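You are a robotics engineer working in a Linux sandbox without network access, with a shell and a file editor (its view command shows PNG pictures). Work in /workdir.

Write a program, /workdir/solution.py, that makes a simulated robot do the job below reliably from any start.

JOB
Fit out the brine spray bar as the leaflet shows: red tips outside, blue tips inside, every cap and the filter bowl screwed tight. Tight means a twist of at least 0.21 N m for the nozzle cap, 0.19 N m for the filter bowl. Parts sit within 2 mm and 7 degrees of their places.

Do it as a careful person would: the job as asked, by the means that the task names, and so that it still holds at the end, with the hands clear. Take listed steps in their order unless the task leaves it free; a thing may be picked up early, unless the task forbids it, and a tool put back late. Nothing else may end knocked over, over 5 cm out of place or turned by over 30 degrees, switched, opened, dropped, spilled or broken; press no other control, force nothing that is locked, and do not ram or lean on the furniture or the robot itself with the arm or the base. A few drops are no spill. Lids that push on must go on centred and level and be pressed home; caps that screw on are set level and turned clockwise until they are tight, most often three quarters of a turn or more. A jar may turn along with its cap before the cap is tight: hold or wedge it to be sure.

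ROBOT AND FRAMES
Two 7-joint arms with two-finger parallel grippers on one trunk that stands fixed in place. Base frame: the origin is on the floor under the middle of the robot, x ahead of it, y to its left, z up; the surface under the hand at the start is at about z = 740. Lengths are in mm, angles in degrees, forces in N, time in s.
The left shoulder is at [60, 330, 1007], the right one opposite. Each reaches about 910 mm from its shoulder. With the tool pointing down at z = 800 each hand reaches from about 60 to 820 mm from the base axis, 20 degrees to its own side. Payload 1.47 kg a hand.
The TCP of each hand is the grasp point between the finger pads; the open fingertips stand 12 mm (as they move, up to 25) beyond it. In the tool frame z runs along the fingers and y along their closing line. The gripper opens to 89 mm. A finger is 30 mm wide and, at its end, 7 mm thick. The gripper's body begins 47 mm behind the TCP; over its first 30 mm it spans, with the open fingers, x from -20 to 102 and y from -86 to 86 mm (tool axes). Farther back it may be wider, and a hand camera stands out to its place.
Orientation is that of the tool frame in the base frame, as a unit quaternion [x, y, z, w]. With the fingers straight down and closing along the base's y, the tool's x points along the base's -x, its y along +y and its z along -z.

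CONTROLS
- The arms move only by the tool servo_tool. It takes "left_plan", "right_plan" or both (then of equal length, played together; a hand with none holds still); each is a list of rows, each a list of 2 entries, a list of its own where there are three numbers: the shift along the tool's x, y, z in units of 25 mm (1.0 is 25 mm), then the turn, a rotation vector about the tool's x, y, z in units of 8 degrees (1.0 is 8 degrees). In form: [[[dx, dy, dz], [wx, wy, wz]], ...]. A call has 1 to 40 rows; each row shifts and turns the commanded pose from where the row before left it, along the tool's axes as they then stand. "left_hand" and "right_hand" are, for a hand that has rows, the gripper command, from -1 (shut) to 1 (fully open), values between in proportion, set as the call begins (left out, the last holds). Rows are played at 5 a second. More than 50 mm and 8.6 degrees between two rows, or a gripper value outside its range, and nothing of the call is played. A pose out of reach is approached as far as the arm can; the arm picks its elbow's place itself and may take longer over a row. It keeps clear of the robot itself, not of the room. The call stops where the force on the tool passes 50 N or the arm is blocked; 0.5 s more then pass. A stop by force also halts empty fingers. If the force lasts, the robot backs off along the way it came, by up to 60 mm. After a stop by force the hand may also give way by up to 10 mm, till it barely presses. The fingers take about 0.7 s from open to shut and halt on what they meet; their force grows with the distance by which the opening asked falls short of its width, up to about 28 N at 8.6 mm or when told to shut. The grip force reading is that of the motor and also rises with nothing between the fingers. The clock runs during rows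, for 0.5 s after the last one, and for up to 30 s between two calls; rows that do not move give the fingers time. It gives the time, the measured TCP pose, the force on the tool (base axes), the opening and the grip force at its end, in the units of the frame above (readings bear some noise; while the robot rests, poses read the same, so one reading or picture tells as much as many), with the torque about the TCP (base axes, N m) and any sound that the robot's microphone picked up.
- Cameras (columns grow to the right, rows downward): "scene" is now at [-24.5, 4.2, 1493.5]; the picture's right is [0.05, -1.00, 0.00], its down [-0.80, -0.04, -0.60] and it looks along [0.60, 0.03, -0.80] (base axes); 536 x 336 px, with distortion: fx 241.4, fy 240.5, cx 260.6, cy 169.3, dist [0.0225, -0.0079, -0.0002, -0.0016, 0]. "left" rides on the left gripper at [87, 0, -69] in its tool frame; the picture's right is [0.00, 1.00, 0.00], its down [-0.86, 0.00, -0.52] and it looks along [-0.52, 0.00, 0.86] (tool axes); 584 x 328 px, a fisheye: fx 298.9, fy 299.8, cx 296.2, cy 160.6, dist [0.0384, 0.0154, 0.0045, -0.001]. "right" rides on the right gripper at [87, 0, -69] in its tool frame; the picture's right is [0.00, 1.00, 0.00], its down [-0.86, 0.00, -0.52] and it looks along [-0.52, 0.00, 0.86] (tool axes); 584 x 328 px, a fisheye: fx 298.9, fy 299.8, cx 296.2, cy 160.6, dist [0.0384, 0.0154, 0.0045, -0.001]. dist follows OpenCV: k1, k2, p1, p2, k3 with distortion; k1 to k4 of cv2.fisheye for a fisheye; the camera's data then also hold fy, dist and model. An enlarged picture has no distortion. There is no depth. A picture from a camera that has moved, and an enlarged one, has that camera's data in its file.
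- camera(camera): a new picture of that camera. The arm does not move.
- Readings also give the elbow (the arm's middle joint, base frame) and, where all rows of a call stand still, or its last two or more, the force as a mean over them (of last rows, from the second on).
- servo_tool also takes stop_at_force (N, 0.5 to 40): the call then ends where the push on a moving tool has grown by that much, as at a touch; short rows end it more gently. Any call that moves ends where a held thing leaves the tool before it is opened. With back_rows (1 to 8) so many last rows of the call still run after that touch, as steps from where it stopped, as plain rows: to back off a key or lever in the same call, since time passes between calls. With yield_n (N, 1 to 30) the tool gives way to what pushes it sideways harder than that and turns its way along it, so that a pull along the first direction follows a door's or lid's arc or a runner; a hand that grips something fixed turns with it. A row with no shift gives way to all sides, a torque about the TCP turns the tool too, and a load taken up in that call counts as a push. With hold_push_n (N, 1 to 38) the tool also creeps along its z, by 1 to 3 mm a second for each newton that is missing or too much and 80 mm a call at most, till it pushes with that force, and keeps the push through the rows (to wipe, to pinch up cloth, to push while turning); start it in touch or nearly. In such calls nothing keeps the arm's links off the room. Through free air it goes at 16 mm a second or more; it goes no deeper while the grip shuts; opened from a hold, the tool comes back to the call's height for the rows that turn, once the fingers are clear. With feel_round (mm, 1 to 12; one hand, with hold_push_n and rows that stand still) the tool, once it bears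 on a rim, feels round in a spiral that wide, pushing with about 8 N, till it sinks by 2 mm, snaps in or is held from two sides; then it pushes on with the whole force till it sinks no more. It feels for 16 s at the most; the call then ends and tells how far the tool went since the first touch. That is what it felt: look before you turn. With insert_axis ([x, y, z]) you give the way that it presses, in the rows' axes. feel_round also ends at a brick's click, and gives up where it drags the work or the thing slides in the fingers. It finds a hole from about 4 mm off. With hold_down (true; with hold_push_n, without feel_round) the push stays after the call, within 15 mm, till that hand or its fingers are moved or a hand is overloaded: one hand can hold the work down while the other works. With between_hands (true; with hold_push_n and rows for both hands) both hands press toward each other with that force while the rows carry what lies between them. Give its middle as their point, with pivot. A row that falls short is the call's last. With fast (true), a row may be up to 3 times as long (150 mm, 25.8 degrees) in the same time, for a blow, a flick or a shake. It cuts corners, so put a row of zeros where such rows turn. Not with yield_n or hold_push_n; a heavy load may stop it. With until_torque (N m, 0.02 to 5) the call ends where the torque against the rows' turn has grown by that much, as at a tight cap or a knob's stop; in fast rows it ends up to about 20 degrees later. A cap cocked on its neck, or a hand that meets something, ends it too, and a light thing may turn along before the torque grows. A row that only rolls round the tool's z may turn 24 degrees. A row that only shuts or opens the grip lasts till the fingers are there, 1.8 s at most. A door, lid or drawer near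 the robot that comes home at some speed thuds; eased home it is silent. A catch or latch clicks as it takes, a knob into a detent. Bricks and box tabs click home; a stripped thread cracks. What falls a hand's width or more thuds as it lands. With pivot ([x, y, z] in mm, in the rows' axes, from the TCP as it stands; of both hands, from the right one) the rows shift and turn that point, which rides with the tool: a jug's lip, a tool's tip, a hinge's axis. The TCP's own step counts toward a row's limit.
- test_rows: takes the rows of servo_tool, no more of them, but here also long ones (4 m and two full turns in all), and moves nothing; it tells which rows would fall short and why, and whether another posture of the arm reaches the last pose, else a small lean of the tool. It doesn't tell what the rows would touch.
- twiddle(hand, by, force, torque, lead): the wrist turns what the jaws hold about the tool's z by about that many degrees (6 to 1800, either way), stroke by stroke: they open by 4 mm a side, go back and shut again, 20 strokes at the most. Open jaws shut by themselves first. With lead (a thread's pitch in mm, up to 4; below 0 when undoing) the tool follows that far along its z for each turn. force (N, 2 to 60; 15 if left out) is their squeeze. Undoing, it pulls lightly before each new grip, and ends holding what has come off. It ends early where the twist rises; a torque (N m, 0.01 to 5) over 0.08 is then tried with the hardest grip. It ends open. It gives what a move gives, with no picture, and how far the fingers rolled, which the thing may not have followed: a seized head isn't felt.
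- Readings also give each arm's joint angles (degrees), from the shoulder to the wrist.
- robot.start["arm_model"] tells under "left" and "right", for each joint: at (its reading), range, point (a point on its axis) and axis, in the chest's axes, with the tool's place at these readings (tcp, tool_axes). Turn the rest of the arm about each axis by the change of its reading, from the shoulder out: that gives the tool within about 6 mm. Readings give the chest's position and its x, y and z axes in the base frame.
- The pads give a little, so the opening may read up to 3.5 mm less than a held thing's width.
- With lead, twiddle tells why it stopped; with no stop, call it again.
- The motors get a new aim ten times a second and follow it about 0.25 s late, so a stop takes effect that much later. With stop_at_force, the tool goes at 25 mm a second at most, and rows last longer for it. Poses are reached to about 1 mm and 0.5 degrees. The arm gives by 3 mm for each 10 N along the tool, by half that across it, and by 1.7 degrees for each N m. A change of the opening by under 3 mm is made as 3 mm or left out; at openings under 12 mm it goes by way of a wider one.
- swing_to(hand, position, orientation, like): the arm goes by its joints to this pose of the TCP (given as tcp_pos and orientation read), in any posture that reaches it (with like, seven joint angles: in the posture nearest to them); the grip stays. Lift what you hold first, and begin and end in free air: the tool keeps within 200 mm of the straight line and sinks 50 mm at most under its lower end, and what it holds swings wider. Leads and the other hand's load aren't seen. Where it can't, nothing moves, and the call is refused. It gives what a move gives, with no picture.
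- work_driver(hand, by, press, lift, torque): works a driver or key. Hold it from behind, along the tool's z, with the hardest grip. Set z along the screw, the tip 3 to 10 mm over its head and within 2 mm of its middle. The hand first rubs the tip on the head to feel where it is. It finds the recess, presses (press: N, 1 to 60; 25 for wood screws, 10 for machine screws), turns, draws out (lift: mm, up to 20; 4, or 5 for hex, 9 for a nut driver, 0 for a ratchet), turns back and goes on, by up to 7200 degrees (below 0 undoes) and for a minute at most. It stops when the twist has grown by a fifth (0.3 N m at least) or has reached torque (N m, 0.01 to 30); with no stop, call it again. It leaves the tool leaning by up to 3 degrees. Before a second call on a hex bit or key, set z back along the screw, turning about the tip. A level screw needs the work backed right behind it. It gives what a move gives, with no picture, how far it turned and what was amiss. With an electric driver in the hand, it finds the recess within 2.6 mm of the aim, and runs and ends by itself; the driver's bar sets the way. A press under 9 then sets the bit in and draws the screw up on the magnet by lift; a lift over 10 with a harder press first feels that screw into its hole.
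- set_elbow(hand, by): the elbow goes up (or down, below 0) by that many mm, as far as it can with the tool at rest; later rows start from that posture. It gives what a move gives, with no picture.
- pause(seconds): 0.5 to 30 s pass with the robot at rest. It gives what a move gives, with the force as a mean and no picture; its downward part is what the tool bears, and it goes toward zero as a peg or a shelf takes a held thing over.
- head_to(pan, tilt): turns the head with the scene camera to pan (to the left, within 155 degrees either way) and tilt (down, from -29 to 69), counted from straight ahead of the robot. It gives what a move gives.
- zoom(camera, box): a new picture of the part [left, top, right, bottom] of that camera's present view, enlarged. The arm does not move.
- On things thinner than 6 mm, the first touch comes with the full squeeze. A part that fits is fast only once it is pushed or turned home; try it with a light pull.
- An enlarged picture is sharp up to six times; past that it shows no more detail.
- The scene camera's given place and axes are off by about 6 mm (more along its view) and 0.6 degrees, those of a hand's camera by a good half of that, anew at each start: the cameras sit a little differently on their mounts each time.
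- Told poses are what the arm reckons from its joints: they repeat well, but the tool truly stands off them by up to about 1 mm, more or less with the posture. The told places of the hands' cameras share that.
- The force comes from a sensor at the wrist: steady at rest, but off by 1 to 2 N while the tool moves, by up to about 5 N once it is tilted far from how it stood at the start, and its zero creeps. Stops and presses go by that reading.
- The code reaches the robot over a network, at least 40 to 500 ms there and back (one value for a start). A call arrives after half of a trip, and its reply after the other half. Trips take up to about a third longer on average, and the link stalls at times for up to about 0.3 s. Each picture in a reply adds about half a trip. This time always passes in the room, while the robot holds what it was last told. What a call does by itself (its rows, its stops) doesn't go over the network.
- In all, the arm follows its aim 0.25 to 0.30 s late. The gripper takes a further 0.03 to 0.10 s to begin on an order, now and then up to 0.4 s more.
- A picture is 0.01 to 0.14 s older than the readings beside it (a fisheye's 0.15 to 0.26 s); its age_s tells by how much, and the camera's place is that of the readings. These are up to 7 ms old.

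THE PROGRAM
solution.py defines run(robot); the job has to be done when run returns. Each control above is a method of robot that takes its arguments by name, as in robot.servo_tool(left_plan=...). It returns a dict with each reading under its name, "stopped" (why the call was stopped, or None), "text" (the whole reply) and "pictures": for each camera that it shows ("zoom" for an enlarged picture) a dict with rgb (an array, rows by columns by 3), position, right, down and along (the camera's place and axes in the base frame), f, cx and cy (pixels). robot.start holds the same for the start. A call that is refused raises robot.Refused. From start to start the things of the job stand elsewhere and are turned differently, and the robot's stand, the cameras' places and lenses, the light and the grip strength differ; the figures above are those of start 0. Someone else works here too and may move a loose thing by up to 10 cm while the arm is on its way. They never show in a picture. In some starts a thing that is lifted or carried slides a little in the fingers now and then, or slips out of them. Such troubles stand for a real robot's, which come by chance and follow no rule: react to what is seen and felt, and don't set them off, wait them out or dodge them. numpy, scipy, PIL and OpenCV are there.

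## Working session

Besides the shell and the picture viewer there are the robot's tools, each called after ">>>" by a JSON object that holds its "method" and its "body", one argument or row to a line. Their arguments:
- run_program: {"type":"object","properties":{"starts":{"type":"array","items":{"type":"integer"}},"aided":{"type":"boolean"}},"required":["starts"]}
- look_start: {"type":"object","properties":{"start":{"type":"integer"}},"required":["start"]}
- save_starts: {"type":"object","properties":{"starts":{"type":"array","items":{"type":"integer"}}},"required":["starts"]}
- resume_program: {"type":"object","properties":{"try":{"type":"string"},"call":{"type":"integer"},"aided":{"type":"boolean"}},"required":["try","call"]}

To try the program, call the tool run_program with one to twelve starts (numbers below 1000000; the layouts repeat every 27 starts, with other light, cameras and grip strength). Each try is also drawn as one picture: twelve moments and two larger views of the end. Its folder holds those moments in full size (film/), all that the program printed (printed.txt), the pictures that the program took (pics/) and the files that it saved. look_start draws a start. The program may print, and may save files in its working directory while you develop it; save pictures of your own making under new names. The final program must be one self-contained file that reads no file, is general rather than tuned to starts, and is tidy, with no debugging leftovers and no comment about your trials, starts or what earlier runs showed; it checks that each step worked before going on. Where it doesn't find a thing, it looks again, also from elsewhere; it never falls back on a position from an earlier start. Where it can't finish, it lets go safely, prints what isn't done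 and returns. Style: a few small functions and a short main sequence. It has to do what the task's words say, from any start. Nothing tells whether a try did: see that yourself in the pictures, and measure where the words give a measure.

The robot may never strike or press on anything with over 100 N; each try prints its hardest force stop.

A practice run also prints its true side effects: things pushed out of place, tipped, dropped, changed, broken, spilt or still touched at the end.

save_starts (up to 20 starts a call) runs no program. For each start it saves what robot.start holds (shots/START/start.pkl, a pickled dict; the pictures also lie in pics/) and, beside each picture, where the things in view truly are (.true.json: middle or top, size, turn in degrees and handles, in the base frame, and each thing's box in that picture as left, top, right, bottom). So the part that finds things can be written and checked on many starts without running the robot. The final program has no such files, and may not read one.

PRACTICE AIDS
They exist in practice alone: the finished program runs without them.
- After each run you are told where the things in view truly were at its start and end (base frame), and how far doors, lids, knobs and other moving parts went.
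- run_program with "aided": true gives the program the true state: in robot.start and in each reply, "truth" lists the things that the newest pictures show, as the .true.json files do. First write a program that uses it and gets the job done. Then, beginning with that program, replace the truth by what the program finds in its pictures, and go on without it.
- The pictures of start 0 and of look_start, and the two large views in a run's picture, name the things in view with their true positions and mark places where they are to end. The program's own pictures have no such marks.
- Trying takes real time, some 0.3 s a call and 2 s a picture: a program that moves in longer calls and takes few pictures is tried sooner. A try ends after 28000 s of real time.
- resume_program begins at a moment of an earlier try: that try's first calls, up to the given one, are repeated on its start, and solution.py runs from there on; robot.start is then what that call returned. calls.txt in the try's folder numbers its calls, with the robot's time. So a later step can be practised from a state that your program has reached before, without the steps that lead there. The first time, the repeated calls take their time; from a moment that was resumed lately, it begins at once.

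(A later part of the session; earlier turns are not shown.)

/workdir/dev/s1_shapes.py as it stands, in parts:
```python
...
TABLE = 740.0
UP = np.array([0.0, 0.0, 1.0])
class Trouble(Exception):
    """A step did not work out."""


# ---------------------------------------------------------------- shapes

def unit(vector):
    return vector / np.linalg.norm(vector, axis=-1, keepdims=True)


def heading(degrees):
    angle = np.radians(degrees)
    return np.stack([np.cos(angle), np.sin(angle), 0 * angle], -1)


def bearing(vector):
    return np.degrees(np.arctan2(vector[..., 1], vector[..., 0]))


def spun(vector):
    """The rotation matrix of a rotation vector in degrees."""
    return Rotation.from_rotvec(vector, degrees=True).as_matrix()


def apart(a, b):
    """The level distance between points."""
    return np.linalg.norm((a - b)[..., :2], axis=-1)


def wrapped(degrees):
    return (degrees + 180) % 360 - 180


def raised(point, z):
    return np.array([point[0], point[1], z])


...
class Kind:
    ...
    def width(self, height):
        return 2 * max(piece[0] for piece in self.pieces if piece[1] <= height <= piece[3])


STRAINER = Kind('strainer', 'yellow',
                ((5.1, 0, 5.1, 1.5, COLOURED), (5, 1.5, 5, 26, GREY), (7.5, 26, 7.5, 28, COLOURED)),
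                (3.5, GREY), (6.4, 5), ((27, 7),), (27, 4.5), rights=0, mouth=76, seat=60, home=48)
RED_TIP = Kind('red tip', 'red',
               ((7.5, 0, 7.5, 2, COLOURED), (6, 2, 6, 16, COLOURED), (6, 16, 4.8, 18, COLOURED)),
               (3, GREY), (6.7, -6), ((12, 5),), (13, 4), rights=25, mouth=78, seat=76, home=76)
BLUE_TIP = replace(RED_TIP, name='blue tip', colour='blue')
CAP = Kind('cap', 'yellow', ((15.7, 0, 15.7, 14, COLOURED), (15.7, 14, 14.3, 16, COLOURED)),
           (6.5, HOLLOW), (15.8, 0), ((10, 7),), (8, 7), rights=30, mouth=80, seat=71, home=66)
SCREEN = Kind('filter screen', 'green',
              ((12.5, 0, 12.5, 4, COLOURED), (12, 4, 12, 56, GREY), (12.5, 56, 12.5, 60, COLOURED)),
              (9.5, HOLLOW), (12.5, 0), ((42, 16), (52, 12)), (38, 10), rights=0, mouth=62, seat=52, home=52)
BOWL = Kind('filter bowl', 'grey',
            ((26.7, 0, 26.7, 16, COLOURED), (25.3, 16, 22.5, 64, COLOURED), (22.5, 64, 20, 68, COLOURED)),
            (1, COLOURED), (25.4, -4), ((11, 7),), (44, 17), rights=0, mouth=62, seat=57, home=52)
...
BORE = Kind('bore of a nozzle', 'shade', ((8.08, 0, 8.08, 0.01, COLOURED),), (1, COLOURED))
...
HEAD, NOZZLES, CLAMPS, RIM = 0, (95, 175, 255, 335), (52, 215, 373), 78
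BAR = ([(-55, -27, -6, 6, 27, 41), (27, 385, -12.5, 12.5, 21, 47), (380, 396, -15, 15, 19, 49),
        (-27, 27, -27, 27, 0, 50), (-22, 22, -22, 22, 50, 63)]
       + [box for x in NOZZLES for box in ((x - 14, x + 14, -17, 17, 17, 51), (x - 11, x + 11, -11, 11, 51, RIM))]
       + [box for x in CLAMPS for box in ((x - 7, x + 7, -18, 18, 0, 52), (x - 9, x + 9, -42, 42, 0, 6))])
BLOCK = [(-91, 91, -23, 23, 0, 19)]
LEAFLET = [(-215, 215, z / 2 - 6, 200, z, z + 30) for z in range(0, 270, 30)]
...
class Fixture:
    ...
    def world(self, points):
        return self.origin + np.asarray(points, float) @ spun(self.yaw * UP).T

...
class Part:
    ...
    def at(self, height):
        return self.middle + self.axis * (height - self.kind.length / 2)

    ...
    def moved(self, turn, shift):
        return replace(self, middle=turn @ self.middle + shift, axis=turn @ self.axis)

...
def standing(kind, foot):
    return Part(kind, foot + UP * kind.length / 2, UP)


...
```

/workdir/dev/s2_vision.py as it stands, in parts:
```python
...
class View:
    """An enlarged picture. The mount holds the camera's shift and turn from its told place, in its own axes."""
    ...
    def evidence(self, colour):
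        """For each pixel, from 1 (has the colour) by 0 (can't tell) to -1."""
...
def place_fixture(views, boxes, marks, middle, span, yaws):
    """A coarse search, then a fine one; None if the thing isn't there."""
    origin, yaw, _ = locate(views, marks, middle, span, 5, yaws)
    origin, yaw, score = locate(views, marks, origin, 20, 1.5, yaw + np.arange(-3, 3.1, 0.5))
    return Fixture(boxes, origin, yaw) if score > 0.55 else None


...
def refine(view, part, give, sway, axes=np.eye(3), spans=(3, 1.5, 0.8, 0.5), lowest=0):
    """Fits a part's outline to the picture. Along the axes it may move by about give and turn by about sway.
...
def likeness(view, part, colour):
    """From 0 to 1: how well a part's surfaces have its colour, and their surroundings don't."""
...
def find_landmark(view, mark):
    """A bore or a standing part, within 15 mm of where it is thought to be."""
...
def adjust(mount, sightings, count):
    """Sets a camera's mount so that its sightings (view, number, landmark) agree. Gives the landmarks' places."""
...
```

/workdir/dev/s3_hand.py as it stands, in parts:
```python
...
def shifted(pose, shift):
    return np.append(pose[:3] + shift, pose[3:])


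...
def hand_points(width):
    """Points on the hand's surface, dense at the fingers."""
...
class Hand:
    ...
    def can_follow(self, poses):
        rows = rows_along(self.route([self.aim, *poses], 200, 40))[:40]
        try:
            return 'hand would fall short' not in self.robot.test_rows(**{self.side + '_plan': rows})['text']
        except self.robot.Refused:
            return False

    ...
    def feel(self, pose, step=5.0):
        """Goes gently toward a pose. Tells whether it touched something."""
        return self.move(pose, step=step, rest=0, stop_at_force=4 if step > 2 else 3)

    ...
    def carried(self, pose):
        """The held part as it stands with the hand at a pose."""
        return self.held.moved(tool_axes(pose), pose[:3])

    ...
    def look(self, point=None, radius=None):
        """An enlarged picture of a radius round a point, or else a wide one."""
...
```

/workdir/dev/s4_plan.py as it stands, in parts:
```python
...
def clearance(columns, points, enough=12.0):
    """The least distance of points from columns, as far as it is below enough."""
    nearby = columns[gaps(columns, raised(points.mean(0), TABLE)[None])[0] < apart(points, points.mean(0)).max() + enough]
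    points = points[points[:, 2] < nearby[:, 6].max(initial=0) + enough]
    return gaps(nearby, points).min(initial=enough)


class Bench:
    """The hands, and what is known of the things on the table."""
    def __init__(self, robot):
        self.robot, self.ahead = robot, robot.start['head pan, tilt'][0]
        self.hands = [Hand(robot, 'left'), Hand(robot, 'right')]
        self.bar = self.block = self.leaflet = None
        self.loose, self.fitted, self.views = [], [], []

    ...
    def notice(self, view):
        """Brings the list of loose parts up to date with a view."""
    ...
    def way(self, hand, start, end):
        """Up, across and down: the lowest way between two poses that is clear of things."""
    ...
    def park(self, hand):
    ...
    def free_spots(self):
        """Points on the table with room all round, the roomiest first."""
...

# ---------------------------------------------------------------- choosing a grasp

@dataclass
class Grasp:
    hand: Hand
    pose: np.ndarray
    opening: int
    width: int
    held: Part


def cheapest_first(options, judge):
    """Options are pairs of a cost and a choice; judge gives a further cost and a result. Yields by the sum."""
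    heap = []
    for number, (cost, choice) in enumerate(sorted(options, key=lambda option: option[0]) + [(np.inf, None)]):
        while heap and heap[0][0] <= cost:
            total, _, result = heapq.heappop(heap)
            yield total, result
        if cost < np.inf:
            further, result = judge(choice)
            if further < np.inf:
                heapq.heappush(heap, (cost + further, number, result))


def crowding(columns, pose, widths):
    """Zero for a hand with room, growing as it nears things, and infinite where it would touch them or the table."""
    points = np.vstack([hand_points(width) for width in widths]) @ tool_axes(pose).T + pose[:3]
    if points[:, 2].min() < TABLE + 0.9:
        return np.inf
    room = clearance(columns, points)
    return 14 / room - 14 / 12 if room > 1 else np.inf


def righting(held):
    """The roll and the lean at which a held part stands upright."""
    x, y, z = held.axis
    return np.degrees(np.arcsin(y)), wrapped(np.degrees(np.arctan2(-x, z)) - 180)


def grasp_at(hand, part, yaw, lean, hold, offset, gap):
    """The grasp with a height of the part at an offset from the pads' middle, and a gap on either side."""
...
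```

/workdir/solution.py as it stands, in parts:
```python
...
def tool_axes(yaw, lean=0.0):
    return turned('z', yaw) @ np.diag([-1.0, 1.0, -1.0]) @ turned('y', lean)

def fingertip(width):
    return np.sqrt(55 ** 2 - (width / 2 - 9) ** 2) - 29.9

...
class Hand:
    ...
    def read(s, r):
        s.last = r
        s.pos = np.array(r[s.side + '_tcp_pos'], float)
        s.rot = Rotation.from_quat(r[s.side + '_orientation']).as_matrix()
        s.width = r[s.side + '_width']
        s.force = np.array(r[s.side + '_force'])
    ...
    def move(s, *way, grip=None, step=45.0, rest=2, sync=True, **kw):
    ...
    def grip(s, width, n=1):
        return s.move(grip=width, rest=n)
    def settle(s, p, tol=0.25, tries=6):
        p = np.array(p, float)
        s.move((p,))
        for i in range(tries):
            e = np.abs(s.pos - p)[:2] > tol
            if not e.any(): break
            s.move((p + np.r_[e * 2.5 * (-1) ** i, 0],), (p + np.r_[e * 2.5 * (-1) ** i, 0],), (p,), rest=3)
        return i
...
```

```bash
cd /workdir; python3 - <<'E'
s=open('dev/s4_plan.py').read()
a=s.index('# ---------------------------------------------------------------- choosing a grasp')
s=s[:a]+'''# ---------------------------------------------------------------- choosing a grasp

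@dataclass
class Grasp:
    hand: Hand
    part: Part
    pose: np.ndarray
    widths: tuple   # open and shut
    held: Part      # the part in the tool's axes


@dataclass(eq=False)
class Goal:
    """Where a hand takes a part: to a place on the bar, or else to a spot on the table, at a tilt."""
    spot: np.ndarray
    place: int = None
    tilt: float = 0.0


def cheapest_first(options, judge):
    """Options are pairs of a cost and a choice; judge gives a further cost and a result. Yields by the sum."""
    heap = []
    for number, (cost, choice) in enumerate(sorted(options, key=lambda option: option[0]) + [(np.inf, None)]):
        while heap and heap[0][0] <= cost:
            total, _, result = heapq.heappop(heap)
            yield total, result
        if cost < np.inf:
            further, result = judge(choice)
            if further < np.inf:
                heapq.heappush(heap, (cost + further, number, result))


def crowding(columns, pose, widths):
    """Zero for a hand with room, growing as it nears things, and infinite where it would touch them or the table."""
    points = np.vstack([hand_points(width) for width in widths]) @ tool_axes(pose).T + pose[:3]
    if points[:, 2].min() < TABLE + 0.9:
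        return np.inf
    room = clearance(columns, points)
    return 14 / room - 14 / 12 if room > 1 else np.inf


def grasp_at(hand, part, yaw, lean, hold, offset, gap):
    """The grasp with a height of the part at an offset from the pads' middle, and a gap on either side."""
    widths = round(2 * part.kind.radius + 2 * gap), round(part.kind.width(hold[0]))
    pose = np.array([0, 0, 0, yaw, 0, lean], float)
    axes = tool_axes(pose)
    pose[:3] = part.at(hold[0]) - axes @ [offset, 0, fingertip(widths[1]) - hold[1]]
    return Grasp(hand, part, pose, widths, part.moved(axes.T, -pose[:3] @ axes))


def grasp_options(hand, part):
    """Ways to take a part, as a cost, a yaw, and the other arguments of grasp_at."""
    kind, yaws = part.kind, hand.yaws(part.middle)
    if part.tilt < 30:
        holds, leans = kind.holds, (0, 12, -12, 22, -22, 30, -30)
    elif part.tilt > 150:
        holds, leans = [(min(h, kind.length - h), depth) for h, depth in kind.holds], (0, 56, 62, -28, -34)
    else:
        holds, leans = [kind.side_hold], (0, 20, -20, 52, 56, 60, 64, -30, -35, -40)
        yaws = yaws[0] + (bearing(part.axis) - yaws[0]) % 180 + np.array([0, 180])
    for yaw, lean, hold, offset, gap in product(yaws, leans, holds, (0, 6, -6, 9, -9, 12, -12), (6, 2.5)):
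        cost = abs(lean) / 12 * (part.tilt < 30) + (offset / 7) ** 2 + holds.index(hold) + 1.5 * (gap < 6)
        yield cost + abs(yaw - hand.aim[3]) / 300 + 0.5 * hand.parked, yaw, (lean, hold, offset, gap)


def goal_options(bench, hand, kind, place):
    """Where a hand may take a part, each with its cost: its place, or a spot from which it is easier to fit."""
    def strain(hand, point):
        return hand.strain(np.array([*point[:2], TABLE + 110, hand.azimuth(point) + 180, 0, 0]))

    seat = bench.seat(hand, place or 0)
    fitter = min(bench.hands, key=lambda hand: strain(hand, seat))
    if place is not None and hand.seats:
        yield 0, Goal(seat, place)
    spots = sorted(((strain(hand, spot) + strain(fitter, spot) + 150 / room + apart(spot, seat) / 400, tuple(spot))
                    for spot, room in bench.free_spots()))
    for rank, (_, spot) in enumerate(spots[:9:4]):
        for cost, tilt in {(8, 0), (8 + kind.rights / 10, kind.rights), (20, 90 - kind.lying[1])}:
            yield cost + rank, Goal(np.array(spot), None, tilt)


def setting(hand, held, widths, goal, columns):
    """The cost of the best pose that has a held part at a goal, and that pose."""
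    x, y, z = held.axis
    lean = wrapped(np.degrees(np.arctan2(-x, z)) - 180)
    angles = np.degrees(np.arcsin(y)) * (goal.tilt < 45), lean - np.copysign(goal.tilt, lean)
    if abs(angles[1]) > (66 if goal.place is None else 38) or goal.tilt > abs(lean) + 30:
        return np.inf, None
    part = held.moved(tool_axes(np.array([0, 0, 0, 0, *angles])), 0)
    base = raised(part.middle, part.hull()[:, 2].min()) if goal.place is None else part.at(-part.kind.seat)
    poses = [np.array([*goal.spot - spun(yaw * UP) @ base, yaw, *angles]) for yaw in hand.yaws(goal.spot)[::2]]
    options = [(hand.strain(shifted(pose, 35 * UP)) + abs(pose[3] - hand.aim[3]) / 300, pose) for pose in poses]
    return next(cheapest_first(options, lambda pose: (crowding(columns, pose, widths), pose)), (np.inf, None))


def choose_grasp(bench, part, place):
    """The best grasp and goal for getting a part to its place, or out of the way if that is None."""
    columns, settings = bench.columns(without=part), {}

    def judge(choice):
        hand, yaw, style, goal = choice
        if settings.get((style, goal), (0,))[0] == np.inf:
            return np.inf, None
        grasp = grasp_at(hand, part, yaw, *style)
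        cost = hand.strain(shifted(grasp.pose, 110 * UP))
        if cost < np.inf:
            if (style, goal) not in settings:
                settings[style, goal] = setting(hand, grasp.held, grasp.widths, goal, columns)
            cost += settings[style, goal][0]
        if cost < np.inf:
            sight = np.linspace(part.middle + UP * 5, grasp.pose[:3] + tool_axes(grasp.pose) @ hand.eye, 20)[2:]
            cost += crowding(columns, grasp.pose, grasp.widths) + 3 * (clearance(columns, sight) < 2)
        return cost, (grasp, goal, settings.get((style, goal), (0, None))[1])

    options = [(cost + further, (hand, yaw, style, goal)) for hand in bench.hands if hand.mount.any()
               for (cost, yaw, style), (further, goal)
               in product(grasp_options(hand, part), goal_options(bench, hand, part.kind, place))]
    for _, (_, (grasp, goal, end)) in zip(range(25), cheapest_first(options, judge)):
        hand = grasp.hand
        if hand.can_follow([*bench.way(hand, hand.aim, grasp.pose), grasp.pose, *bench.way(hand, grasp.pose, end), end]):
            return grasp, goal
    raise NoGrasp(f'no way was found to take the {part.kind.name}')

'''
open('dev/s4_plan.py','w').write(s)
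s=open('dev/s1_shapes.py').read()
s=s.replace('''    """A step did not work out."""
''','''    """A step did not work out."""


class NoGrasp(Trouble):
    """The fingers can't get at a part."""
''')
open('dev/s1_shapes.py','w').write(s)
E
cat > dev/s5_job.py <<'E'

# ---------------------------------------------------------------- finding things

def survey(bench, middle, yaw, number):
    """Wide views from four stations along a line; each number gives other viewpoints."""
    views = []
    for along in (-340, -115, 115, 340):
        point = middle + heading(yaw) * along * (1, 0.8, 1.2)[number % 3]
        hand = min(bench.hands, key=lambda hand: apart(hand.shoulder, point))
        azimuth = hand.azimuth(point)
        station = raised(hand.shoulder + heading(azimuth) * np.clip(apart(hand.shoulder, point), 300, 630), HIGH)
        bench.travel(hand, np.append(station, [azimuth + 180 + hand.sign * (90, 0, 140, -90)[number % 4], 0, 0]))
        hand.grip(0)
        views.append(hand.look())
    return views


def find_bar(bench):
    views = []
    for number, (distance, aside) in enumerate(((560, 0), (560, 25), (560, -25), (400, 0), (700, 0))):
        middle = raised(distance * heading(bench.ahead + aside), TABLE)
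        views += survey(bench, middle, bench.ahead + aside - 90, number + 2)
        bench.bar = place_fixture(views, BAR, BAR_MARKS, middle, 600, np.arange(0, 360, 3))
        if bench.bar:
            return
    raise Trouble('the spray bar was not found')


def take_stock(bench, look=True):
    """Finds the leaflet, the block and the loose parts."""
    middle = bench.bar.world([150, 0, 0])
    if look:
        bench.views = bench.views[-4:] + survey(bench, middle, bench.bar.yaw, bench.surveys)
        bench.surveys += 1
    views, across = bench.views[-4:], bearing(middle) - 90 + np.arange(-60, 61, 3)
    bench.leaflet = place_fixture(views, LEAFLET, LEAFLET_MARKS, middle, 450, across) or bench.leaflet
    bench.block = place_fixture(views, BLOCK, BLOCK_MARKS, middle, 450, np.arange(0, 180, 3)) or bench.block
    for view in views:
        bench.notice(view)


def sight_landmarks(bench, hand, marks):
    """Views landmarks from all sides and two heights."""
    sightings, count = [], max(3, 7 // len(marks))
    hand.grip(45)
    for number, mark in enumerate(marks):
        top, yaws = mark.at(mark.kind.length), hand.azimuth(mark.middle) + np.linspace(55, 305, count)
        for yaw in sorted(yaws, key=lambda yaw: abs(yaw - hand.aim[3])):
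            pose = np.append(top + UP * (36, 70)[len(sightings) % 3 == 1], [yaw, 0, 0])
            if hand.strain(pose) + crowding(bench.columns(), pose, (45,)) < 8:
                bench.travel(hand, pose)
                hand.feel(pose)
                view = hand.look(top, 32)
                found = find_landmark(view, mark)
                if found.score > 0.6:
                    sightings.append((view, number, found, mark.middle[2]))
    return sightings


def calibrate(bench, hand):
    """Finds how a hand's camera sits, and where the nozzles in its reach are. Failing those, it looks at a part."""
    def in_reach(point):
        return apart(point, hand.shoulder) < 710

    places = [x for x in NOZZLES if in_reach(bench.bar.world([x, 0, 0]))]
    parts = sorted((p for p in bench.loose if p.tilt < 1 and p.kind.rights and in_reach(p.middle)),
                   key=lambda part: apart(part.middle, hand.shoulder))
    marks = [Part(BORE, bench.bar.world([x, 0, RIM]), UP) for x in places] or parts[:1]
    if marks:
        found = adjust(hand.mount, sight_landmarks(bench, hand, marks), len(marks))
        hand.seats = {x: raised(point, TABLE) for x, point in zip(places, found)}


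def get_ready(bench):
    find_bar(bench)
    for _ in range(3):
        take_stock(bench)
        if bench.leaflet and bench.block:
            break
    for hand in bench.hands[::-1]:
        calibrate(bench, hand)
    places, points = zip(*[seat for hand in bench.hands for seat in hand.seats.items()])
    direction, origin = np.polyfit(places, points, 1)
    bench.bar, bench.loose = Fixture(BAR, origin, bearing(direction)), []
    take_stock(bench, look=False)


def look_at(bench, hand, pose, part):
    """Looks at a part again from over a pose."""
    bench.travel(hand, np.append(pose[:5], max(pose[5], -15)))
    bench.notice(hand.look(part.middle, 115))
    near = [other for other in bench.loose if other.kind is part.kind and apart(other.middle, part.middle) < 20]
    if not near:
        raise Trouble(f'the {part.kind.name} is no longer where it was')
    return min(near, key=lambda other: apart(other.middle, part.middle))


# ---------------------------------------------------------------- handling parts

def take(bench, grasp):
    """Picks up a part, checking just before the fingers shut that it is between them."""
    hand, kind = grasp.hand, grasp.part.kind
    hand.grip(grasp.widths[0])
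    bench.travel(hand, grasp.pose)
    if hand.feel(shifted(grasp.pose, 4 * UP)):
        raise Trouble(f'the fingers met something on the way to the {kind.name}')
    view = hand.look(grasp.part.middle, 15 + kind.length * 0.6)
    part = refine(view, grasp.part, (2, 2, 0.1), (0.2, 0.2, 5), spans=(4, 2, 1, 0.5))
    if likeness(view, part, view.evidence(kind.colour)) < 0.15:
        raise Trouble(f'the {kind.name} is not between the fingers')
    hand.feel(shifted(grasp.pose, part.middle - grasp.part.middle), 1.5)
    hand.grip(0)
    if not grasp.widths[1] - 3.5 < hand.width < 2 * kind.radius + 2:
        hand.grip(grasp.widths[0])
        raise Trouble(f'the fingers did not shut on the {kind.name}')
    hand.hold(part)
    hand.held.middle[1], hand.held.axis = 0, unit(hand.held.axis * [1, 0, 1])
    bench.loose.remove(grasp.part)
    columns, hull = bench.columns(), hand.carried(hand.pose).hull()
    escapes = [distance * direction for distance in (0, 3, 6, 10) for direction in heading(np.arange(0, 360, 30))]
    escape = max(escapes, key=lambda shift: min(clearance(columns, hull + shift), 2))
    clear = shifted(hand.aim, escape + 2 * UP)
    hand.feel(clear, 2)
    hand.move(shifted(clear, 30 * UP), step=10)


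def examine_load(hand):
    """Measures how the part sits in the fingers."""
    axes, part = tool_axes(hand.pose), hand.carried(hand.pose)
    view = hand.look(part.middle, 15 + part.kind.length * 0.6)
    found = refine(view, part, (2, 0.5, 0.2), (1, 5, 1), axes)
    if found.score < 0.5 or np.linalg.norm(found.middle - part.middle) > 1:
        found = refine(view, part, (4, 0.5, 4), (2, 20, 2), axes, spans=(8, 4, 2, 1, 0.5, 0.5))
    hand.hold(found)


def hover(bench, hand, widths, goal):
    """Carries the held part to over a goal. Gives the pose that has it there."""
    for last in (False, True):
        cost, pose = setting(hand, hand.held, widths, goal, bench.columns())
        if cost == np.inf:
            raise Trouble(f'there is no room to set the {hand.held.kind.name} down')
        bench.travel(hand, pose)
        if last:
            return pose
        examine_load(hand)


def let_go(hand, width):
    hand.held = None
    hand.grip(width)
    hand.move(shifted(hand.aim, 25 * UP), step=10)


def set_down(bench, hand, widths, goal):
    """Puts the held part on the table."""
    pose = hover(bench, hand, widths, goal)
    if hand.feel(shifted(pose, 5 * UP)):
        raise Trouble(f'the {hand.held.kind.name} met something over the table')
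    hand.feel(shifted(pose, -4 * UP), 1.5)
    part = hand.carried(hand.pose)
    let_go(hand, widths[0])
    bench.loose.append(part)
    look_at(bench, hand, pose, part)


def insert(bench, hand, widths, goal):
    """Puts the held part into its place on the bar, feeling round a little if it catches."""
    kind = hand.held.kind
    for shift in (0, 0, 0), (0, 0, 0), *(0.9 * heading(np.array([0, 180, 90, 270]))):
        pose = shifted(hover(bench, hand, widths, goal), shift)
        over = shifted(pose, UP * (kind.mouth + 5 - kind.seat))
        if not hand.feel(over):
            hand.settle(over)
            hand.feel(shifted(pose, -1.5 * UP), 1.5)
        if hand.pose[2] - pose[2] < (kind.mouth - kind.seat) / 2:
            return let_go(hand, widths[0])
    raise Trouble(f'the {kind.name} does not go into its place')


def inspect(bench, hand, kind, place, height):
    """The part that a hand's camera sees at a place, with its foot near a height; None if it doesn't sit there."""
    expected = standing(kind, bench.seat(hand, place) + UP * height)
    view = hand.look(expected.middle, 20 + kind.length * 0.6)
    found = refine(view, expected, (0.4, 0.4, 3), (4, 4, 4), lowest=TABLE + kind.mouth - 1)
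    sits = found.score > 0.4 and found.tilt < 5 and abs(found.middle[2] - expected.middle[2]) < 1.5
    return expected if sits else None


def screw(bench, part, place):
    """Turns a cap or the bowl clockwise, stroke by stroke, until it is tight."""
    def grasp(hand, wrist, sunk=0.0):
        there = standing(part.kind, bench.seat(hand, place) + UP * (part.kind.seat - sunk))
        return grasp_at(hand, there, hand.azimuth(there.middle) + wrist, 0, part.kind.holds[0], 0, 5)

    hand = min(bench.hands, key=lambda hand: hand.strain(grasp(hand, 180).pose) + 2 * hand.parked + 9 * (not hand.seats))
    first, sunk, travel = grasp(hand, 310), 0.0, part.kind.seat - part.kind.home
    hand.grip(first.widths[0])
    bench.travel(hand, first.pose)
    if hand.feel(first.pose):
        raise Trouble(f'the fingers met something on the way to the {part.kind.name}')
    for _ in range(9):
        hand.go(grasp(hand, 310, sunk).pose)
        hand.grip(0)
        sunk = min(sunk + 1.3, travel)
        stopped = hand.move(grasp(hand, 50, sunk).pose, rest=0, until_torque=0.2)
        hand.grip(first.widths[0])
        if stopped:
            break
    for _ in range(6):
        hand.settle(grasp(hand, 200, travel).pose)
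        zero = hand.twist
        hand.grip(0)
        hand.move(grasp(hand, 160, travel).pose, turn=3, rest=0, until_torque=0.45)
        twist = abs(hand.twist - zero)
        hand.grip(first.widths[0])
        if twist > 0.26:
            break
    let_go(hand, first.widths[0])
    if twist < 0.22:
        raise Trouble(f'the {part.kind.name} does not get tight')
    return hand


def recover(bench):
    """Empties the hands onto the table."""
    for hand in bench.hands:
        if hand.held:
            widths = round(hand.width) + 12, round(hand.width)
            options = [(cost + setting(hand, hand.held, widths, goal, bench.columns())[0], goal)
                       for cost, goal in goal_options(bench, hand, hand.held.kind, None)]
            set_down(bench, hand, widths, min(options, key=lambda option: option[0])[1])


# ---------------------------------------------------------------- the job

STEPS = ([(STRAINER, x) for x in NOZZLES] + [(RED_TIP, x) for x in NOZZLES[::3]] + [(BLUE_TIP, x) for x in NOZZLES[1:3]]
         + [(CAP, x) for x in NOZZLES] + [(SCREEN, HEAD), (BOWL, HEAD)])


def advance(bench, kind, place):
    """Takes a part of a kind one move nearer to its place. Gives the hand that fitted it, if it got there."""
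    if not any(part.kind is kind for part in bench.loose):
        take_stock(bench)
    parts = [part for part in bench.loose if part.kind is kind]
    if not parts:
        raise Trouble(f'no {kind.name} was found')
    part = min(parts, key=lambda part: part.middle @ heading(bench.bar.yaw))
    grasp, goal = choose_grasp(bench, part, place)
    grasp.hand.grip(grasp.widths[0] + 20)
    grasp, goal = choose_grasp(bench, look_at(bench, grasp.hand, grasp.pose, part), place)
    take(bench, grasp)
    if goal.place is None:
        return set_down(bench, grasp.hand, grasp.widths, goal)
    insert(bench, grasp.hand, grasp.widths, goal)
    return grasp.hand


def fit(bench, kind, place):
    for _ in range(8):
        try:
            recover(bench)
            hand = advance(bench, kind, place)
            if hand:
                break
        except Trouble as trouble:
            print(f'Trying again: {trouble}.')
    else:
        raise Trouble(f'the {kind.name} could not be fitted')
    part = inspect(bench, hand, kind, place, kind.home if kind is STRAINER else kind.seat)
    if kind in (CAP, BOWL):
        hand = screw(bench, standing(kind, UP), place)
        part = inspect(bench, hand, kind, place, kind.home)
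    bench.fitted.append(standing(kind, bench.seat(hand, place) + UP * kind.home))


def run(robot):
    bench = Bench(robot)
    get_ready(bench)
    for kind, place in STEPS:
        fit(bench, kind, place)
    for hand in bench.hands:
        bench.park(hand)
E
sed -i 's/self.loose, self.fitted, self.views = \[\], \[\], \[\]/self.loose, self.fitted, self.views, self.surveys = [], [], [], 0/' dev/s4_plan.py
cat > dev/tail.py <<'E'

# ======== development tracing
import functools, pickle, time, traceback, sys
np.set_printoptions(suppress=True, linewidth=250, precision=1)
_out = None; _depth = [0]; _state = dict(calls=0, time=0, pic=None)
def _fmt(x):
    if isinstance(x, Part): return f'<{x.kind.name} {x.middle.round(2).tolist()} t{x.tilt:.1f} b{bearing(x.axis):.0f} s{x.score:.2f}>'
    if isinstance(x, Kind): return x.name
    if isinstance(x, Hand): return x.side
    if isinstance(x, Grasp): return f'G[{x.hand.side} {x.pose} rel{x.pose[3]-x.hand.azimuth(x.pose):.0f} {x.widths} held{x.held.middle}]'
    if isinstance(x, Goal): return f'Goal[{x.spot[:2]} {x.place} {x.tilt}]'
    if isinstance(x, Fixture): return f'F[{x.origin[:2]} {x.yaw:.1f}]'
    if isinstance(x, View): return f'V{getattr(x, "n", "")}'
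    if isinstance(x, Bench): return ''
    if isinstance(x, (list, tuple)): return '(' + ', '.join(_fmt(y) for y in x) + ')' if len(x) < 16 else f'[{len(x)}]'
    if isinstance(x, np.ndarray): return str(x) if x.size < 13 else 'arr'
    if isinstance(x, (float, np.floating)): return f'{x:.2f}'
    return str(x)
def note(*a):
    _out.write(f'{_state["calls"]:4d} {_state["time"]:6.0f} ' + '  ' * _depth[0] + ' '.join(str(x) for x in a) + '\n'); _out.flush()
def _trace(name, args=True, head=False, after=None, owner=None, only=None):
    f = getattr(owner, name) if owner else globals()[name]
    @functools.wraps(f)
    def g(*a, **k):
        if only and sys._getframe(1).f_code.co_name not in only: return f(*a, **k)
        s = name + ' ' + (' '.join(_fmt(x) for x in (a if args is True else [a[i] for i in args or ()])))
        if head: note('>', s); _depth[0] += 1
        t = time.process_time()
        try: r = f(*a, **k)
        except Exception as e:
            _depth[0] -= head; note('!', name, repr(e)); raise
        _depth[0] -= head
        if not head or r is not None or after: note('<' + name if head else s, '->', _fmt(r), after(a) if after else '', f'({time.process_time()-t:.1f}s)' if time.process_time() - t > 1 and not head else '')
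        return r
    setattr(owner, name, g) if owner else globals().__setitem__(name, g)
class _Robot:
    def __init__(s, r): s.r, s.start, s.Refused = r, r.start, r.Refused
    def __getattr__(s, n):
        def call(**k):
            _state['calls'] += 1
            r = getattr(s.r, n)(**k); _state['time'] = r.get('time_s', _state['time']); _state['last'] = r
            if n == 'test_rows' and 'fall short' in r['text']: note('test_rows:', r['text'][:200].replace('\n', ' '))
            snd = [l for l in r['text'].split('\n') if 'sound' in l.lower() or 'microphone' in l.lower()]
            if r.get('stopped') or snd: note('  stopped:', (r.get('stopped') or '')[:110], snd or '')
            return r
        return call
_vi = View.__init__
def _view_init(s, *a, **k):
    _vi(s, *a, **k); s.n = _state['calls']; _views[s.n] = (s.mount.copy(), np.array(s.hidden))
View.__init__ = _view_init; _views = {}
def _hs(a):
    h = a[0]; r = _state['last']
    return f'at {h.pose} w{h.width} F{r.get(h.side+"_force")} Tz{h.twist} q{r.get(h.side+"_joint angles")[4:]}'
for n in 'fit get_ready take insert set_down screw calibrate take_stock find_bar look_at'.split():
    if n in globals(): _trace(n, head=True, after=(lambda a: f'{a[1].mount.round(2).tolist()} {a[1].seats}') if n == 'calibrate' else (lambda a: '\n      '.join([''] + [_fmt(p) for p in a[0].loose])) if n == 'take_stock' else None)
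_trace('choose_grasp', (1, 2)); _trace('inspect', (1, 2, 3, 4)); _trace('place_fixture', ()); _trace('find_landmark', (0,)); _trace('detect', (0,))
_trace('refine', (0, 1), only=('take', 'examine_load', 'inspect')); _trace('likeness', (), only=('take',)); _trace('examine_load', (), after=lambda a: _fmt(a[0].held) + str(a[0].held.axis.round(3).tolist()))
_trace('feel', (1,), owner=Hand, after=_hs); _trace('grip', (1,), owner=Hand, after=lambda a: f'w{a[0].width} gf{_state["last"][a[0].side+"_grip_force"]}', only=('take', 'screw'))
_trace('settle', (1,), owner=Hand, after=_hs); _trace('move', (), owner=Hand, after=_hs, only=('screw',))
_run, _bi = run, Bench.__init__
def _bench_init(s, r): _bi(s, r); _state['bench'] = s
Bench.__init__ = _bench_init
_print = print
def print(*a): note('PRINT', *a); _print(_state['calls'], *a)
def dump(name):
    b = _state['bench']; d = dict(b.__dict__, robot=None, hands=[dict(h.__dict__, robot=None) for h in b.hands], views=[v.n for v in b.views])
    def plain(x):
        if isinstance(x, Part): return ('Part', x.kind.name, x.middle, x.axis)
        if isinstance(x, Fixture): return ('Fixture', x.boxes, x.origin, x.yaw)
        if isinstance(x, list): return [plain(y) for y in x]
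        if isinstance(x, dict): return {k: plain(v) for k, v in x.items()}
        return x
    _dumps[_state['calls']] = plain(d); pickle.dump((_dumps, _views), open('state.pkl', 'wb'))
_dumps = {}
_fit = fit
def fit(*a): dump(0); return _fit(*a)
def run(robot):
    global _out
    _out = open('log.txt', 'w')
    try: (globals().get('experiment') or _run)(_Robot(robot))
    except Exception: note(traceback.format_exc()); _print(traceback.format_exc()[-600:])
    dump(0)
E
cat > dev/build.sh <<'E'
#!/bin/bash
# build.sh [final | experiment.py]
cd /workdir
if [ "$1" = final ]; then cat dev/s[0-9]_*.py > solution.py; else cat dev/s[0-9]_*.py dev/tail.py $1 > solution.py; fi
python3 -m py_compile solution.py && wc -l solution.py
E
chmod +x dev/build.sh; cat > dev/x1.py <<'E'
def experiment(robot):
    bench = Bench(robot); get_ready(bench)
E
dev/build.sh dev/x1.py
```

```text
1265 solution.py
```

>>> {"method": "run_program", "body": {
  "starts": [0,12]
}}

```text
start 0: the program ran to its end; ended at 208 s after 113 calls; force stops 0; side effects: none; picture: runs/015_start0/film.png
truly, at the start (base frame, mm): tip strainer middle [635.0, 181.0, 754.0], turned 34.0 degrees; red spray tip middle [379.0, 20.0, 749.0], turned 159.0 degrees; tip strainer middle [662.0, 4.0, 754.0], turned -173.0 degrees; blue spray tip middle [468.0, -294.0, 749.0], turned -24.0 degrees; tip strainer middle [580.0, -23.0, 754.0], turned -102.0 degrees; blue spray tip middle [420.0, 6.0, 749.0], turned -18.0 degrees; tip strainer middle [515.0, -2.0, 754.0], turned -176.0 degrees; red spray tip middle [373.0, -152.0, 749.0], turned 180.0 degrees; filter screen middle [680.0, -55.0, 770.0], turned 82.0 degrees; nozzle cap middle [412.0, 195.0, 748.0], turned -174.0 degrees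; nozzle cap middle [582.0, 281.0, 748.0], turned -59.0 degrees; nozzle cap middle [646.0, -205.0, 748.0], turned 155.0 degrees; nozzle cap middle [396.0, -202.0, 748.0], turned 135.0 degrees; filter bowl middle [486.0, 343.0, 765.0], turned -37.0 degrees; strainer block middle [490.0, 120.0, 749.0], turned -90.0 degrees
truly, at the end (base frame, mm): tip strainer middle [635.0, 181.0, 754.0], turned 34.0 degrees; red spray tip middle [379.0, 20.0, 749.0], turned 159.0 degrees; tip strainer middle [662.0, 4.0, 754.0], turned -173.0 degrees; blue spray tip middle [468.0, -294.0, 749.0], turned -24.0 degrees; tip strainer middle [580.0, -23.0, 754.0], turned -102.0 degrees; blue spray tip middle [420.0, 6.0, 749.0], turned -18.0 degrees; tip strainer middle [515.0, -2.0, 754.0], turned -176.0 degrees; red spray tip middle [373.0, -152.0, 749.0], turned 180.0 degrees; filter screen middle [680.0, -55.0, 770.0], turned 82.0 degrees; nozzle cap middle [412.0, 195.0, 748.0], turned -174.0 degrees; nozzle cap middle [582.0, 281.0, 748.0], turned -59.0 degrees; nozzle cap middle [646.0, -205.0, 748.0], turned 155.0 degrees; nozzle cap middle [396.0, -202.0, 748.0], turned 135.0 degrees; filter bowl middle [486.0, 343.0, 765.0], turned -37.0 degrees; strainer block middle [490.0, 120.0, 749.0], turned -90.0 degrees; leaflet middle [863.0, 18.0, 873.0], turned -77.0 degrees

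start 12: the program ran to its end; ended at 137 s after 70 calls; force stops 0; side effects: none; picture: runs/015_start12/film.png
truly, at the start (base frame, mm): red spray tip middle [285.0, -654.0, 749.0], turned -48.0 degrees; tip strainer middle [511.0, -413.0, 754.0], turned 164.0 degrees; blue spray tip middle [473.0, -304.0, 749.0], turned -170.0 degrees; tip strainer middle [477.0, -355.0, 754.0], turned -33.0 degrees; blue spray tip middle [428.0, -719.0, 749.0], turned -49.0 degrees; tip strainer middle [825.0, -167.0, 754.0], turned 6.0 degrees; red spray tip middle [574.0, -454.0, 749.0], turned -68.0 degrees; filter screen middle [809.0, -433.0, 770.0], turned 20.0 degrees; nozzle cap middle [660.0, -138.0, 748.0], turned -134.0 degrees; nozzle cap middle [691.0, -190.0, 748.0], turned -69.0 degrees; nozzle cap middle [375.0, -740.0, 748.0], turned 69.0 degrees; nozzle cap middle [303.0, -567.0, 748.0], turned -146.0 degrees; filter bowl middle [382.0, -416.0, 765.0], turned 120.0 degrees
truly, at the end (base frame, mm): red spray tip middle [285.0, -654.0, 749.0], turned -48.0 degrees; tip strainer middle [511.0, -413.0, 754.0], turned 164.0 degrees; blue spray tip middle [473.0, -304.0, 749.0], turned -170.0 degrees; tip strainer middle [477.0, -355.0, 754.0], turned -33.0 degrees; blue spray tip middle [428.0, -719.0, 749.0], turned -49.0 degrees; tip strainer middle [825.0, -167.0, 754.0], turned 6.0 degrees; red spray tip middle [574.0, -454.0, 749.0], turned -68.0 degrees; filter screen middle [809.0, -433.0, 770.0], turned 20.0 degrees; nozzle cap middle [660.0, -138.0, 748.0], turned -134.0 degrees; nozzle cap middle [691.0, -190.0, 748.0], turned -69.0 degrees; nozzle cap middle [375.0, -740.0, 748.0], turned 69.0 degrees; nozzle cap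 middle [303.0, -567.0, 748.0], turned -146.0 degrees; filter bowl middle [382.0, -416.0, 765.0], turned 120.0 degrees; leaflet middle [652.0, -685.0, 873.0], turned -133.0 degrees; strainer block middle [608.0, -297.0, 749.0], turned -135.0 degrees
```

```bash
cd /workdir; wc -l dev/s?_*.py; grep -v "feel\|find_landmark" runs/015_start0/log.txt | cut -c1-420; grep -c find_landmark runs/015_start0/log.txt; grep -v "feel\|find_landmark" runs/015_start12/log.txt | cut -c1-300 | tail -42
```

```text
  184 dev/s1_shapes.py
  318 dev/s2_vision.py
  165 dev/s3_hand.py
  231 dev/s4_plan.py
  283 dev/s5_job.py
 1181 total
   0      0 > get_ready 
   0      0   > find_bar 
  18     40     place_fixture  -> F[[595.7 124.8] 269.5]  (1.1s)
  18     40   > take_stock 
  34     69     place_fixture  -> F[[765.9  -1.7] -76.9]  
  34     69     place_fixture  -> F[[489.4 119.8] 90.0]  
  34     69     detect V23 -> (<cap [580.1, 283.0, 755.8] t90.0 b-91 s0.66>, <cap [413.66, 199.25, 755.8] t90.0 b-124 s0.78>, <filter bowl [483.1, 342.74, 765.4] t94.0 b-39 s0.88>)  
  34     69     detect V26 -> (<cap [414.32, 195.38, 755.8] t90.0 b179 s0.79>, <cap [644.28, -204.23, 748.0] t180.0 b107 s0.85>, <strainer [632.89, 182.54, 754.0] t180.0 b-98 s0.70>, <cap [586.33, 274.75, 755.8] t90.0 b89 s0.87>, <strainer [665.74, -18.95, 746.4] t85.0 b105 s0.40>)  (1.2s)
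  34     69     detect V31 -> (<cap [640.5, -205.46, 748.0] t0.0 b-135 s0.95>, <cap [394.52, -204.84, 755.8] t90.0 b167 s0.83>, <red tip [365.52, -153.72, 749.0] t0.0 b-3 s0.42>)  
  34     69     detect V34 -> (<cap [393.54, -207.67, 755.8] t90.0 b133 s0.81>, <cap [637.36, -209.44, 755.8] t90.0 b64 s0.77>, <red tip [364.77, -150.75, 749.0] t0.0 b36 s0.36>, <filter bowl [1029.65, -185.06, 765.4] t94.0 b-91 s0.49>)  
  34     69   <take_stock -> None 
      <cap [580.1, 283.0, 755.8] t90.0 b-91 s0.66>
      <filter bowl [483.1, 342.74, 765.4] t94.0 b-39 s0.88>
      <cap [414.32, 195.38, 755.8] t90.0 b179 s0.79>
      <strainer [632.89, 182.54, 754.0] t180.0 b-98 s0.70>
      <cap [393.54, -207.67, 755.8] t90.0 b133 s0.81>
      <cap [637.36, -209.44, 755.8] t90.0 b64 s0.77>
      <red tip [364.77, -150.75, 749.0] t0.0 b36 s0.36> 
  34     69   > calibrate  right
  78    146   <calibrate -> None [-6.74, -1.58, -2.1, -0.01, 0.62, 0.15] {95: array([598.9,  24. , 740. ]), 175: array([598.5, -55.6, 740. ]), 255: array([ 598.7, -135.6,  740. ]), 335: array([ 598.4, -215.9,  740. ])} 
  78    146   > calibrate  left
 113    208   <calibrate -> None [0.41, 1.1, -1.9, 0.6, -0.17, -1.2] {95: array([599.4,  24.8, 740. ]), 175: array([599.5, -55.1, 740. ]), 255: array([ 599.6, -135.3,  740. ])} 
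 113    208   > take_stock 
 113    208     place_fixture  -> F[[767.6  -0.9] -76.4]  
 113    208     place_fixture  -> F[[487.6 123.1] 90.0]  
 113    208     detect V23 -> (<cap [578.02, 286.79, 755.8] t90.0 b-106 s0.67>, <cap [411.43, 198.4, 755.8] t90.0 b-143 s0.82>, <filter bowl [478.95, 343.95, 765.4] t94.0 b-37 s0.90>)  
 113    208     detect V26 -> (<cap [408.46, 197.38, 755.8] t90.0 b179 s0.81>, <cap [647.5, -195.44, 748.0] t180.0 b109 s0.84>, <strainer [629.68, 188.73, 754.0] t179.9 b-84 s0.67>, <cap [571.09, 283.27, 755.8] t90.0 b46 s0.85>)  (1.2s)
 113    208     detect V31 -> (<cap [643.86, -206.72, 748.0] t0.0 b-132 s0.96>, <cap [395.6, -206.35, 755.8] t90.0 b179 s0.83>, <cap [576.23, 274.24, 748.0] t180.0 b-109 s0.39>, <red tip [366.26, -155.27, 749.0] t0.0 b16 s0.40>)  
 113    208     detect V34 -> (<cap [393.64, -208.71, 755.8] t90.0 b133 s0.82>, <cap [640.01, -211.47, 755.8] t90.0 b76 s0.76>, <filter bowl [1027.61, -188.37, 765.4] t94.0 b-91 s0.53>)  
 113    208   <take_stock -> None 
      <cap [578.02, 286.79, 755.8] t90.0 b-106 s0.67>
      <filter bowl [478.95, 343.95, 765.4] t94.0 b-37 s0.90>
      <cap [408.46, 197.38, 755.8] t90.0 b179 s0.81>
      <strainer [629.68, 188.73, 754.0] t179.9 b-84 s0.67>
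      <cap [576.23, 274.24, 748.0] t180.0 b-109 s0.39>
      <red tip [366.26, -155.27, 749.0] t0.0 b16 s0.40>
      <cap [393.64, -208.71, 755.8] t90.0 b133 s0.82>
      <cap [640.01, -211.47, 755.8] t90.0 b76 s0.76> 
21
   0      0   > find_bar 
  14     24     place_fixture  -> F[[ 692.2 -377.2] 223.0]  (1.1s)
  14     24   > take_stock 
  26     46     place_fixture  -> F[[ 582.5 -621.5] -132.0]  
  26     46     place_fixture  -> F[[ 610.5 -296.5] 45.0]  
  26     46     detect V17 -> (<cap [692.73, -190.09, 755.8] t90.0 b105 s0.73>, <cap [661.95, -139.25, 755.8] t90.0 b106 s0.83>, <strainer [487.5, -417.62, 746.4] t85.0 b-0 s0.57>, <strainer [450.02, -355.23, 746.4] t85.0 b0 s0.58>, <strainer [754.05, -339.15, 754.0] t180.0 b2 s0.73>, <filter bowl [
  26     46     detect V20 -> (<strainer [489.61, -405.01, 746.4] t85.0 b-15 s0.48>, <strainer [454.01, -338.16, 746.4] t85.0 b-32 s0.38>, <filter bowl [380.05, -414.84, 765.4] t94.0 b120 s0.56>, <filter bowl [337.12, -321.32, 765.4] t94.0 b48 s0.57>)  
  26     46     detect V23 -> (<cap [305.53, -567.88, 755.8] t90.0 b165 s0.72>, <filter bowl [228.61, -428.87, 765.4] t94.0 b-137 s0.76>, <filter bowl [380.95, -412.96, 765.4] t94.0 b120 s0.71>)  
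  26     46     detect V26 -> (<cap [375.11, -740.75, 755.8] t90.0 b-2 s0.67>, <cap [303.74, -568.28, 755.8] t90.0 b90 s0.76>, <filter bowl [104.41, -553.98, 765.4] t94.0 b44 s0.73>, <filter bowl [384.39, -409.83, 765.4] t94.0 b117 s0.67>, <filter bowl [68.7, -590.78, 765.4] t94.0 b44 s0.36>)  (1.1s
  26     46   <take_stock -> None 
      <cap [692.73, -190.09, 755.8] t90.0 b105 s0.73>
      <cap [661.95, -139.25, 755.8] t90.0 b106 s0.83>
      <strainer [754.05, -339.15, 754.0] t180.0 b2 s0.73>
      <filter bowl [376.62, -249.71, 765.4] t94.0 b140 s0.50>
      <filter bowl [337.12, -321.32, 765.4] t94.0 b48 s0.57>
      <filter bowl [228.61, -428.87, 765.4] t94.0 b-137 s0.76>
      <cap [375.11, -740.75, 755.8] t90.0 b-2 s0.67>
      <cap [303.74, -568.28, 755.8] t90.0 b90 s0.76>
      <filter bowl [104.41, -553.98, 765.4] t94.0 b44 s0.73>
      <filter bowl [384.39, -409.83, 765.4] t94.0 b117 s0.67> 
  26     46   > calibrate  right
  70    136   <calibrate -> None [2.41, 1.11, 0.9, 0.38, -0.02, 0.02] {95: array([ 619.8, -442.2,  740. ]), 175: array([ 563.1, -498.2,  740. ]), 255: array([ 506.6, -555. ,  740. ]), 335: array([ 449.7, -611.7,  740. ])} 
  70    136   > calibrate  left
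  70    136   <calibrate -> None [0.0, 0.0, 0.0, 0.0, 0.0, 0.0] {} 
  70    136   > take_stock 
  70    136     place_fixture  -> F[[ 579.4 -622.3] -132.1]  
  70    136     place_fixture  -> F[[ 607.4 -297.8] 45.0]  
  70    136     detect V17 -> (<cap [690.42, -191.98, 755.8] t90.0 b105 s0.72>, <cap [659.7, -141.4, 755.8] t90.0 b93 s0.83>, <strainer [485.03, -419.16, 746.4] t85.0 b1 s0.60>, <strainer [448.28, -353.68, 746.4] t85.0 b-11 s0.52>, <strainer [751.71, -340.52, 754.0] t180.0 b-5 s0.73>, <filter bowl [
  70    136     detect V20 -> (<cap [658.95, -136.91, 748.0] t180.0 b149 s0.44>, <strainer [487.46, -405.7, 746.4] t85.0 b-16 s0.53>, <strainer [451.99, -339.35, 746.4] t85.0 b-32 s0.36>, <filter bowl [377.94, -415.48, 765.4] t94.0 b120 s0.56>, <filter bowl [330.65, -327.84, 765.4] t94.0 b47 s0.72>)
  70    136     detect V23 -> (<cap [302.66, -567.81, 755.8] t90.0 b150 s0.71>, <filter bowl [226.07, -428.94, 765.4] t94.0 b-136 s0.76>, <filter bowl [378.74, -413.3, 765.4] t94.0 b120 s0.71>)  
  70    136     detect V26 -> (<cap [372.34, -739.56, 755.8] t90.0 b0 s0.68>, <cap [301.6, -568.66, 755.8] t90.0 b76 s0.75>, <filter bowl [102.2, -552.42, 765.4] t94.0 b44 s0.72>, <filter bowl [381.61, -410.78, 765.4] t94.0 b118 s0.67>, <filter bowl [58.39, -597.59, 765.4] t94.0 b45 s0.50>)  
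  70    136   <take_stock -> None 
      <cap [690.42, -191.98, 755.8] t90.0 b105 s0.72>
      <cap [659.7, -141.4, 755.8] t90.0 b93 s0.83>
      <strainer [751.71, -340.52, 754.0] t180.0 b-5 s0.73>
      <filter bowl [375.25, -250.85, 765.4] t94.0 b140 s0.50>
      <filter bowl [330.65, -327.84, 765.4] t94.0 b47 s0.72>
      <filter bowl [226.07, -428.94, 765.4] t94.0 b-136 s0.76>
      <cap [372.34, -739.56, 755.8] t90.0 b0 s0.68>
      <cap [301.6, -568.66, 755.8] t90.0 b76 s0.75>
      <filter bowl [102.2, -552.42, 765.4] t94.0 b44 s0.72>
      <filter bowl [381.61, -410.78, 765.4] t94.0 b118 s0.67> 
```

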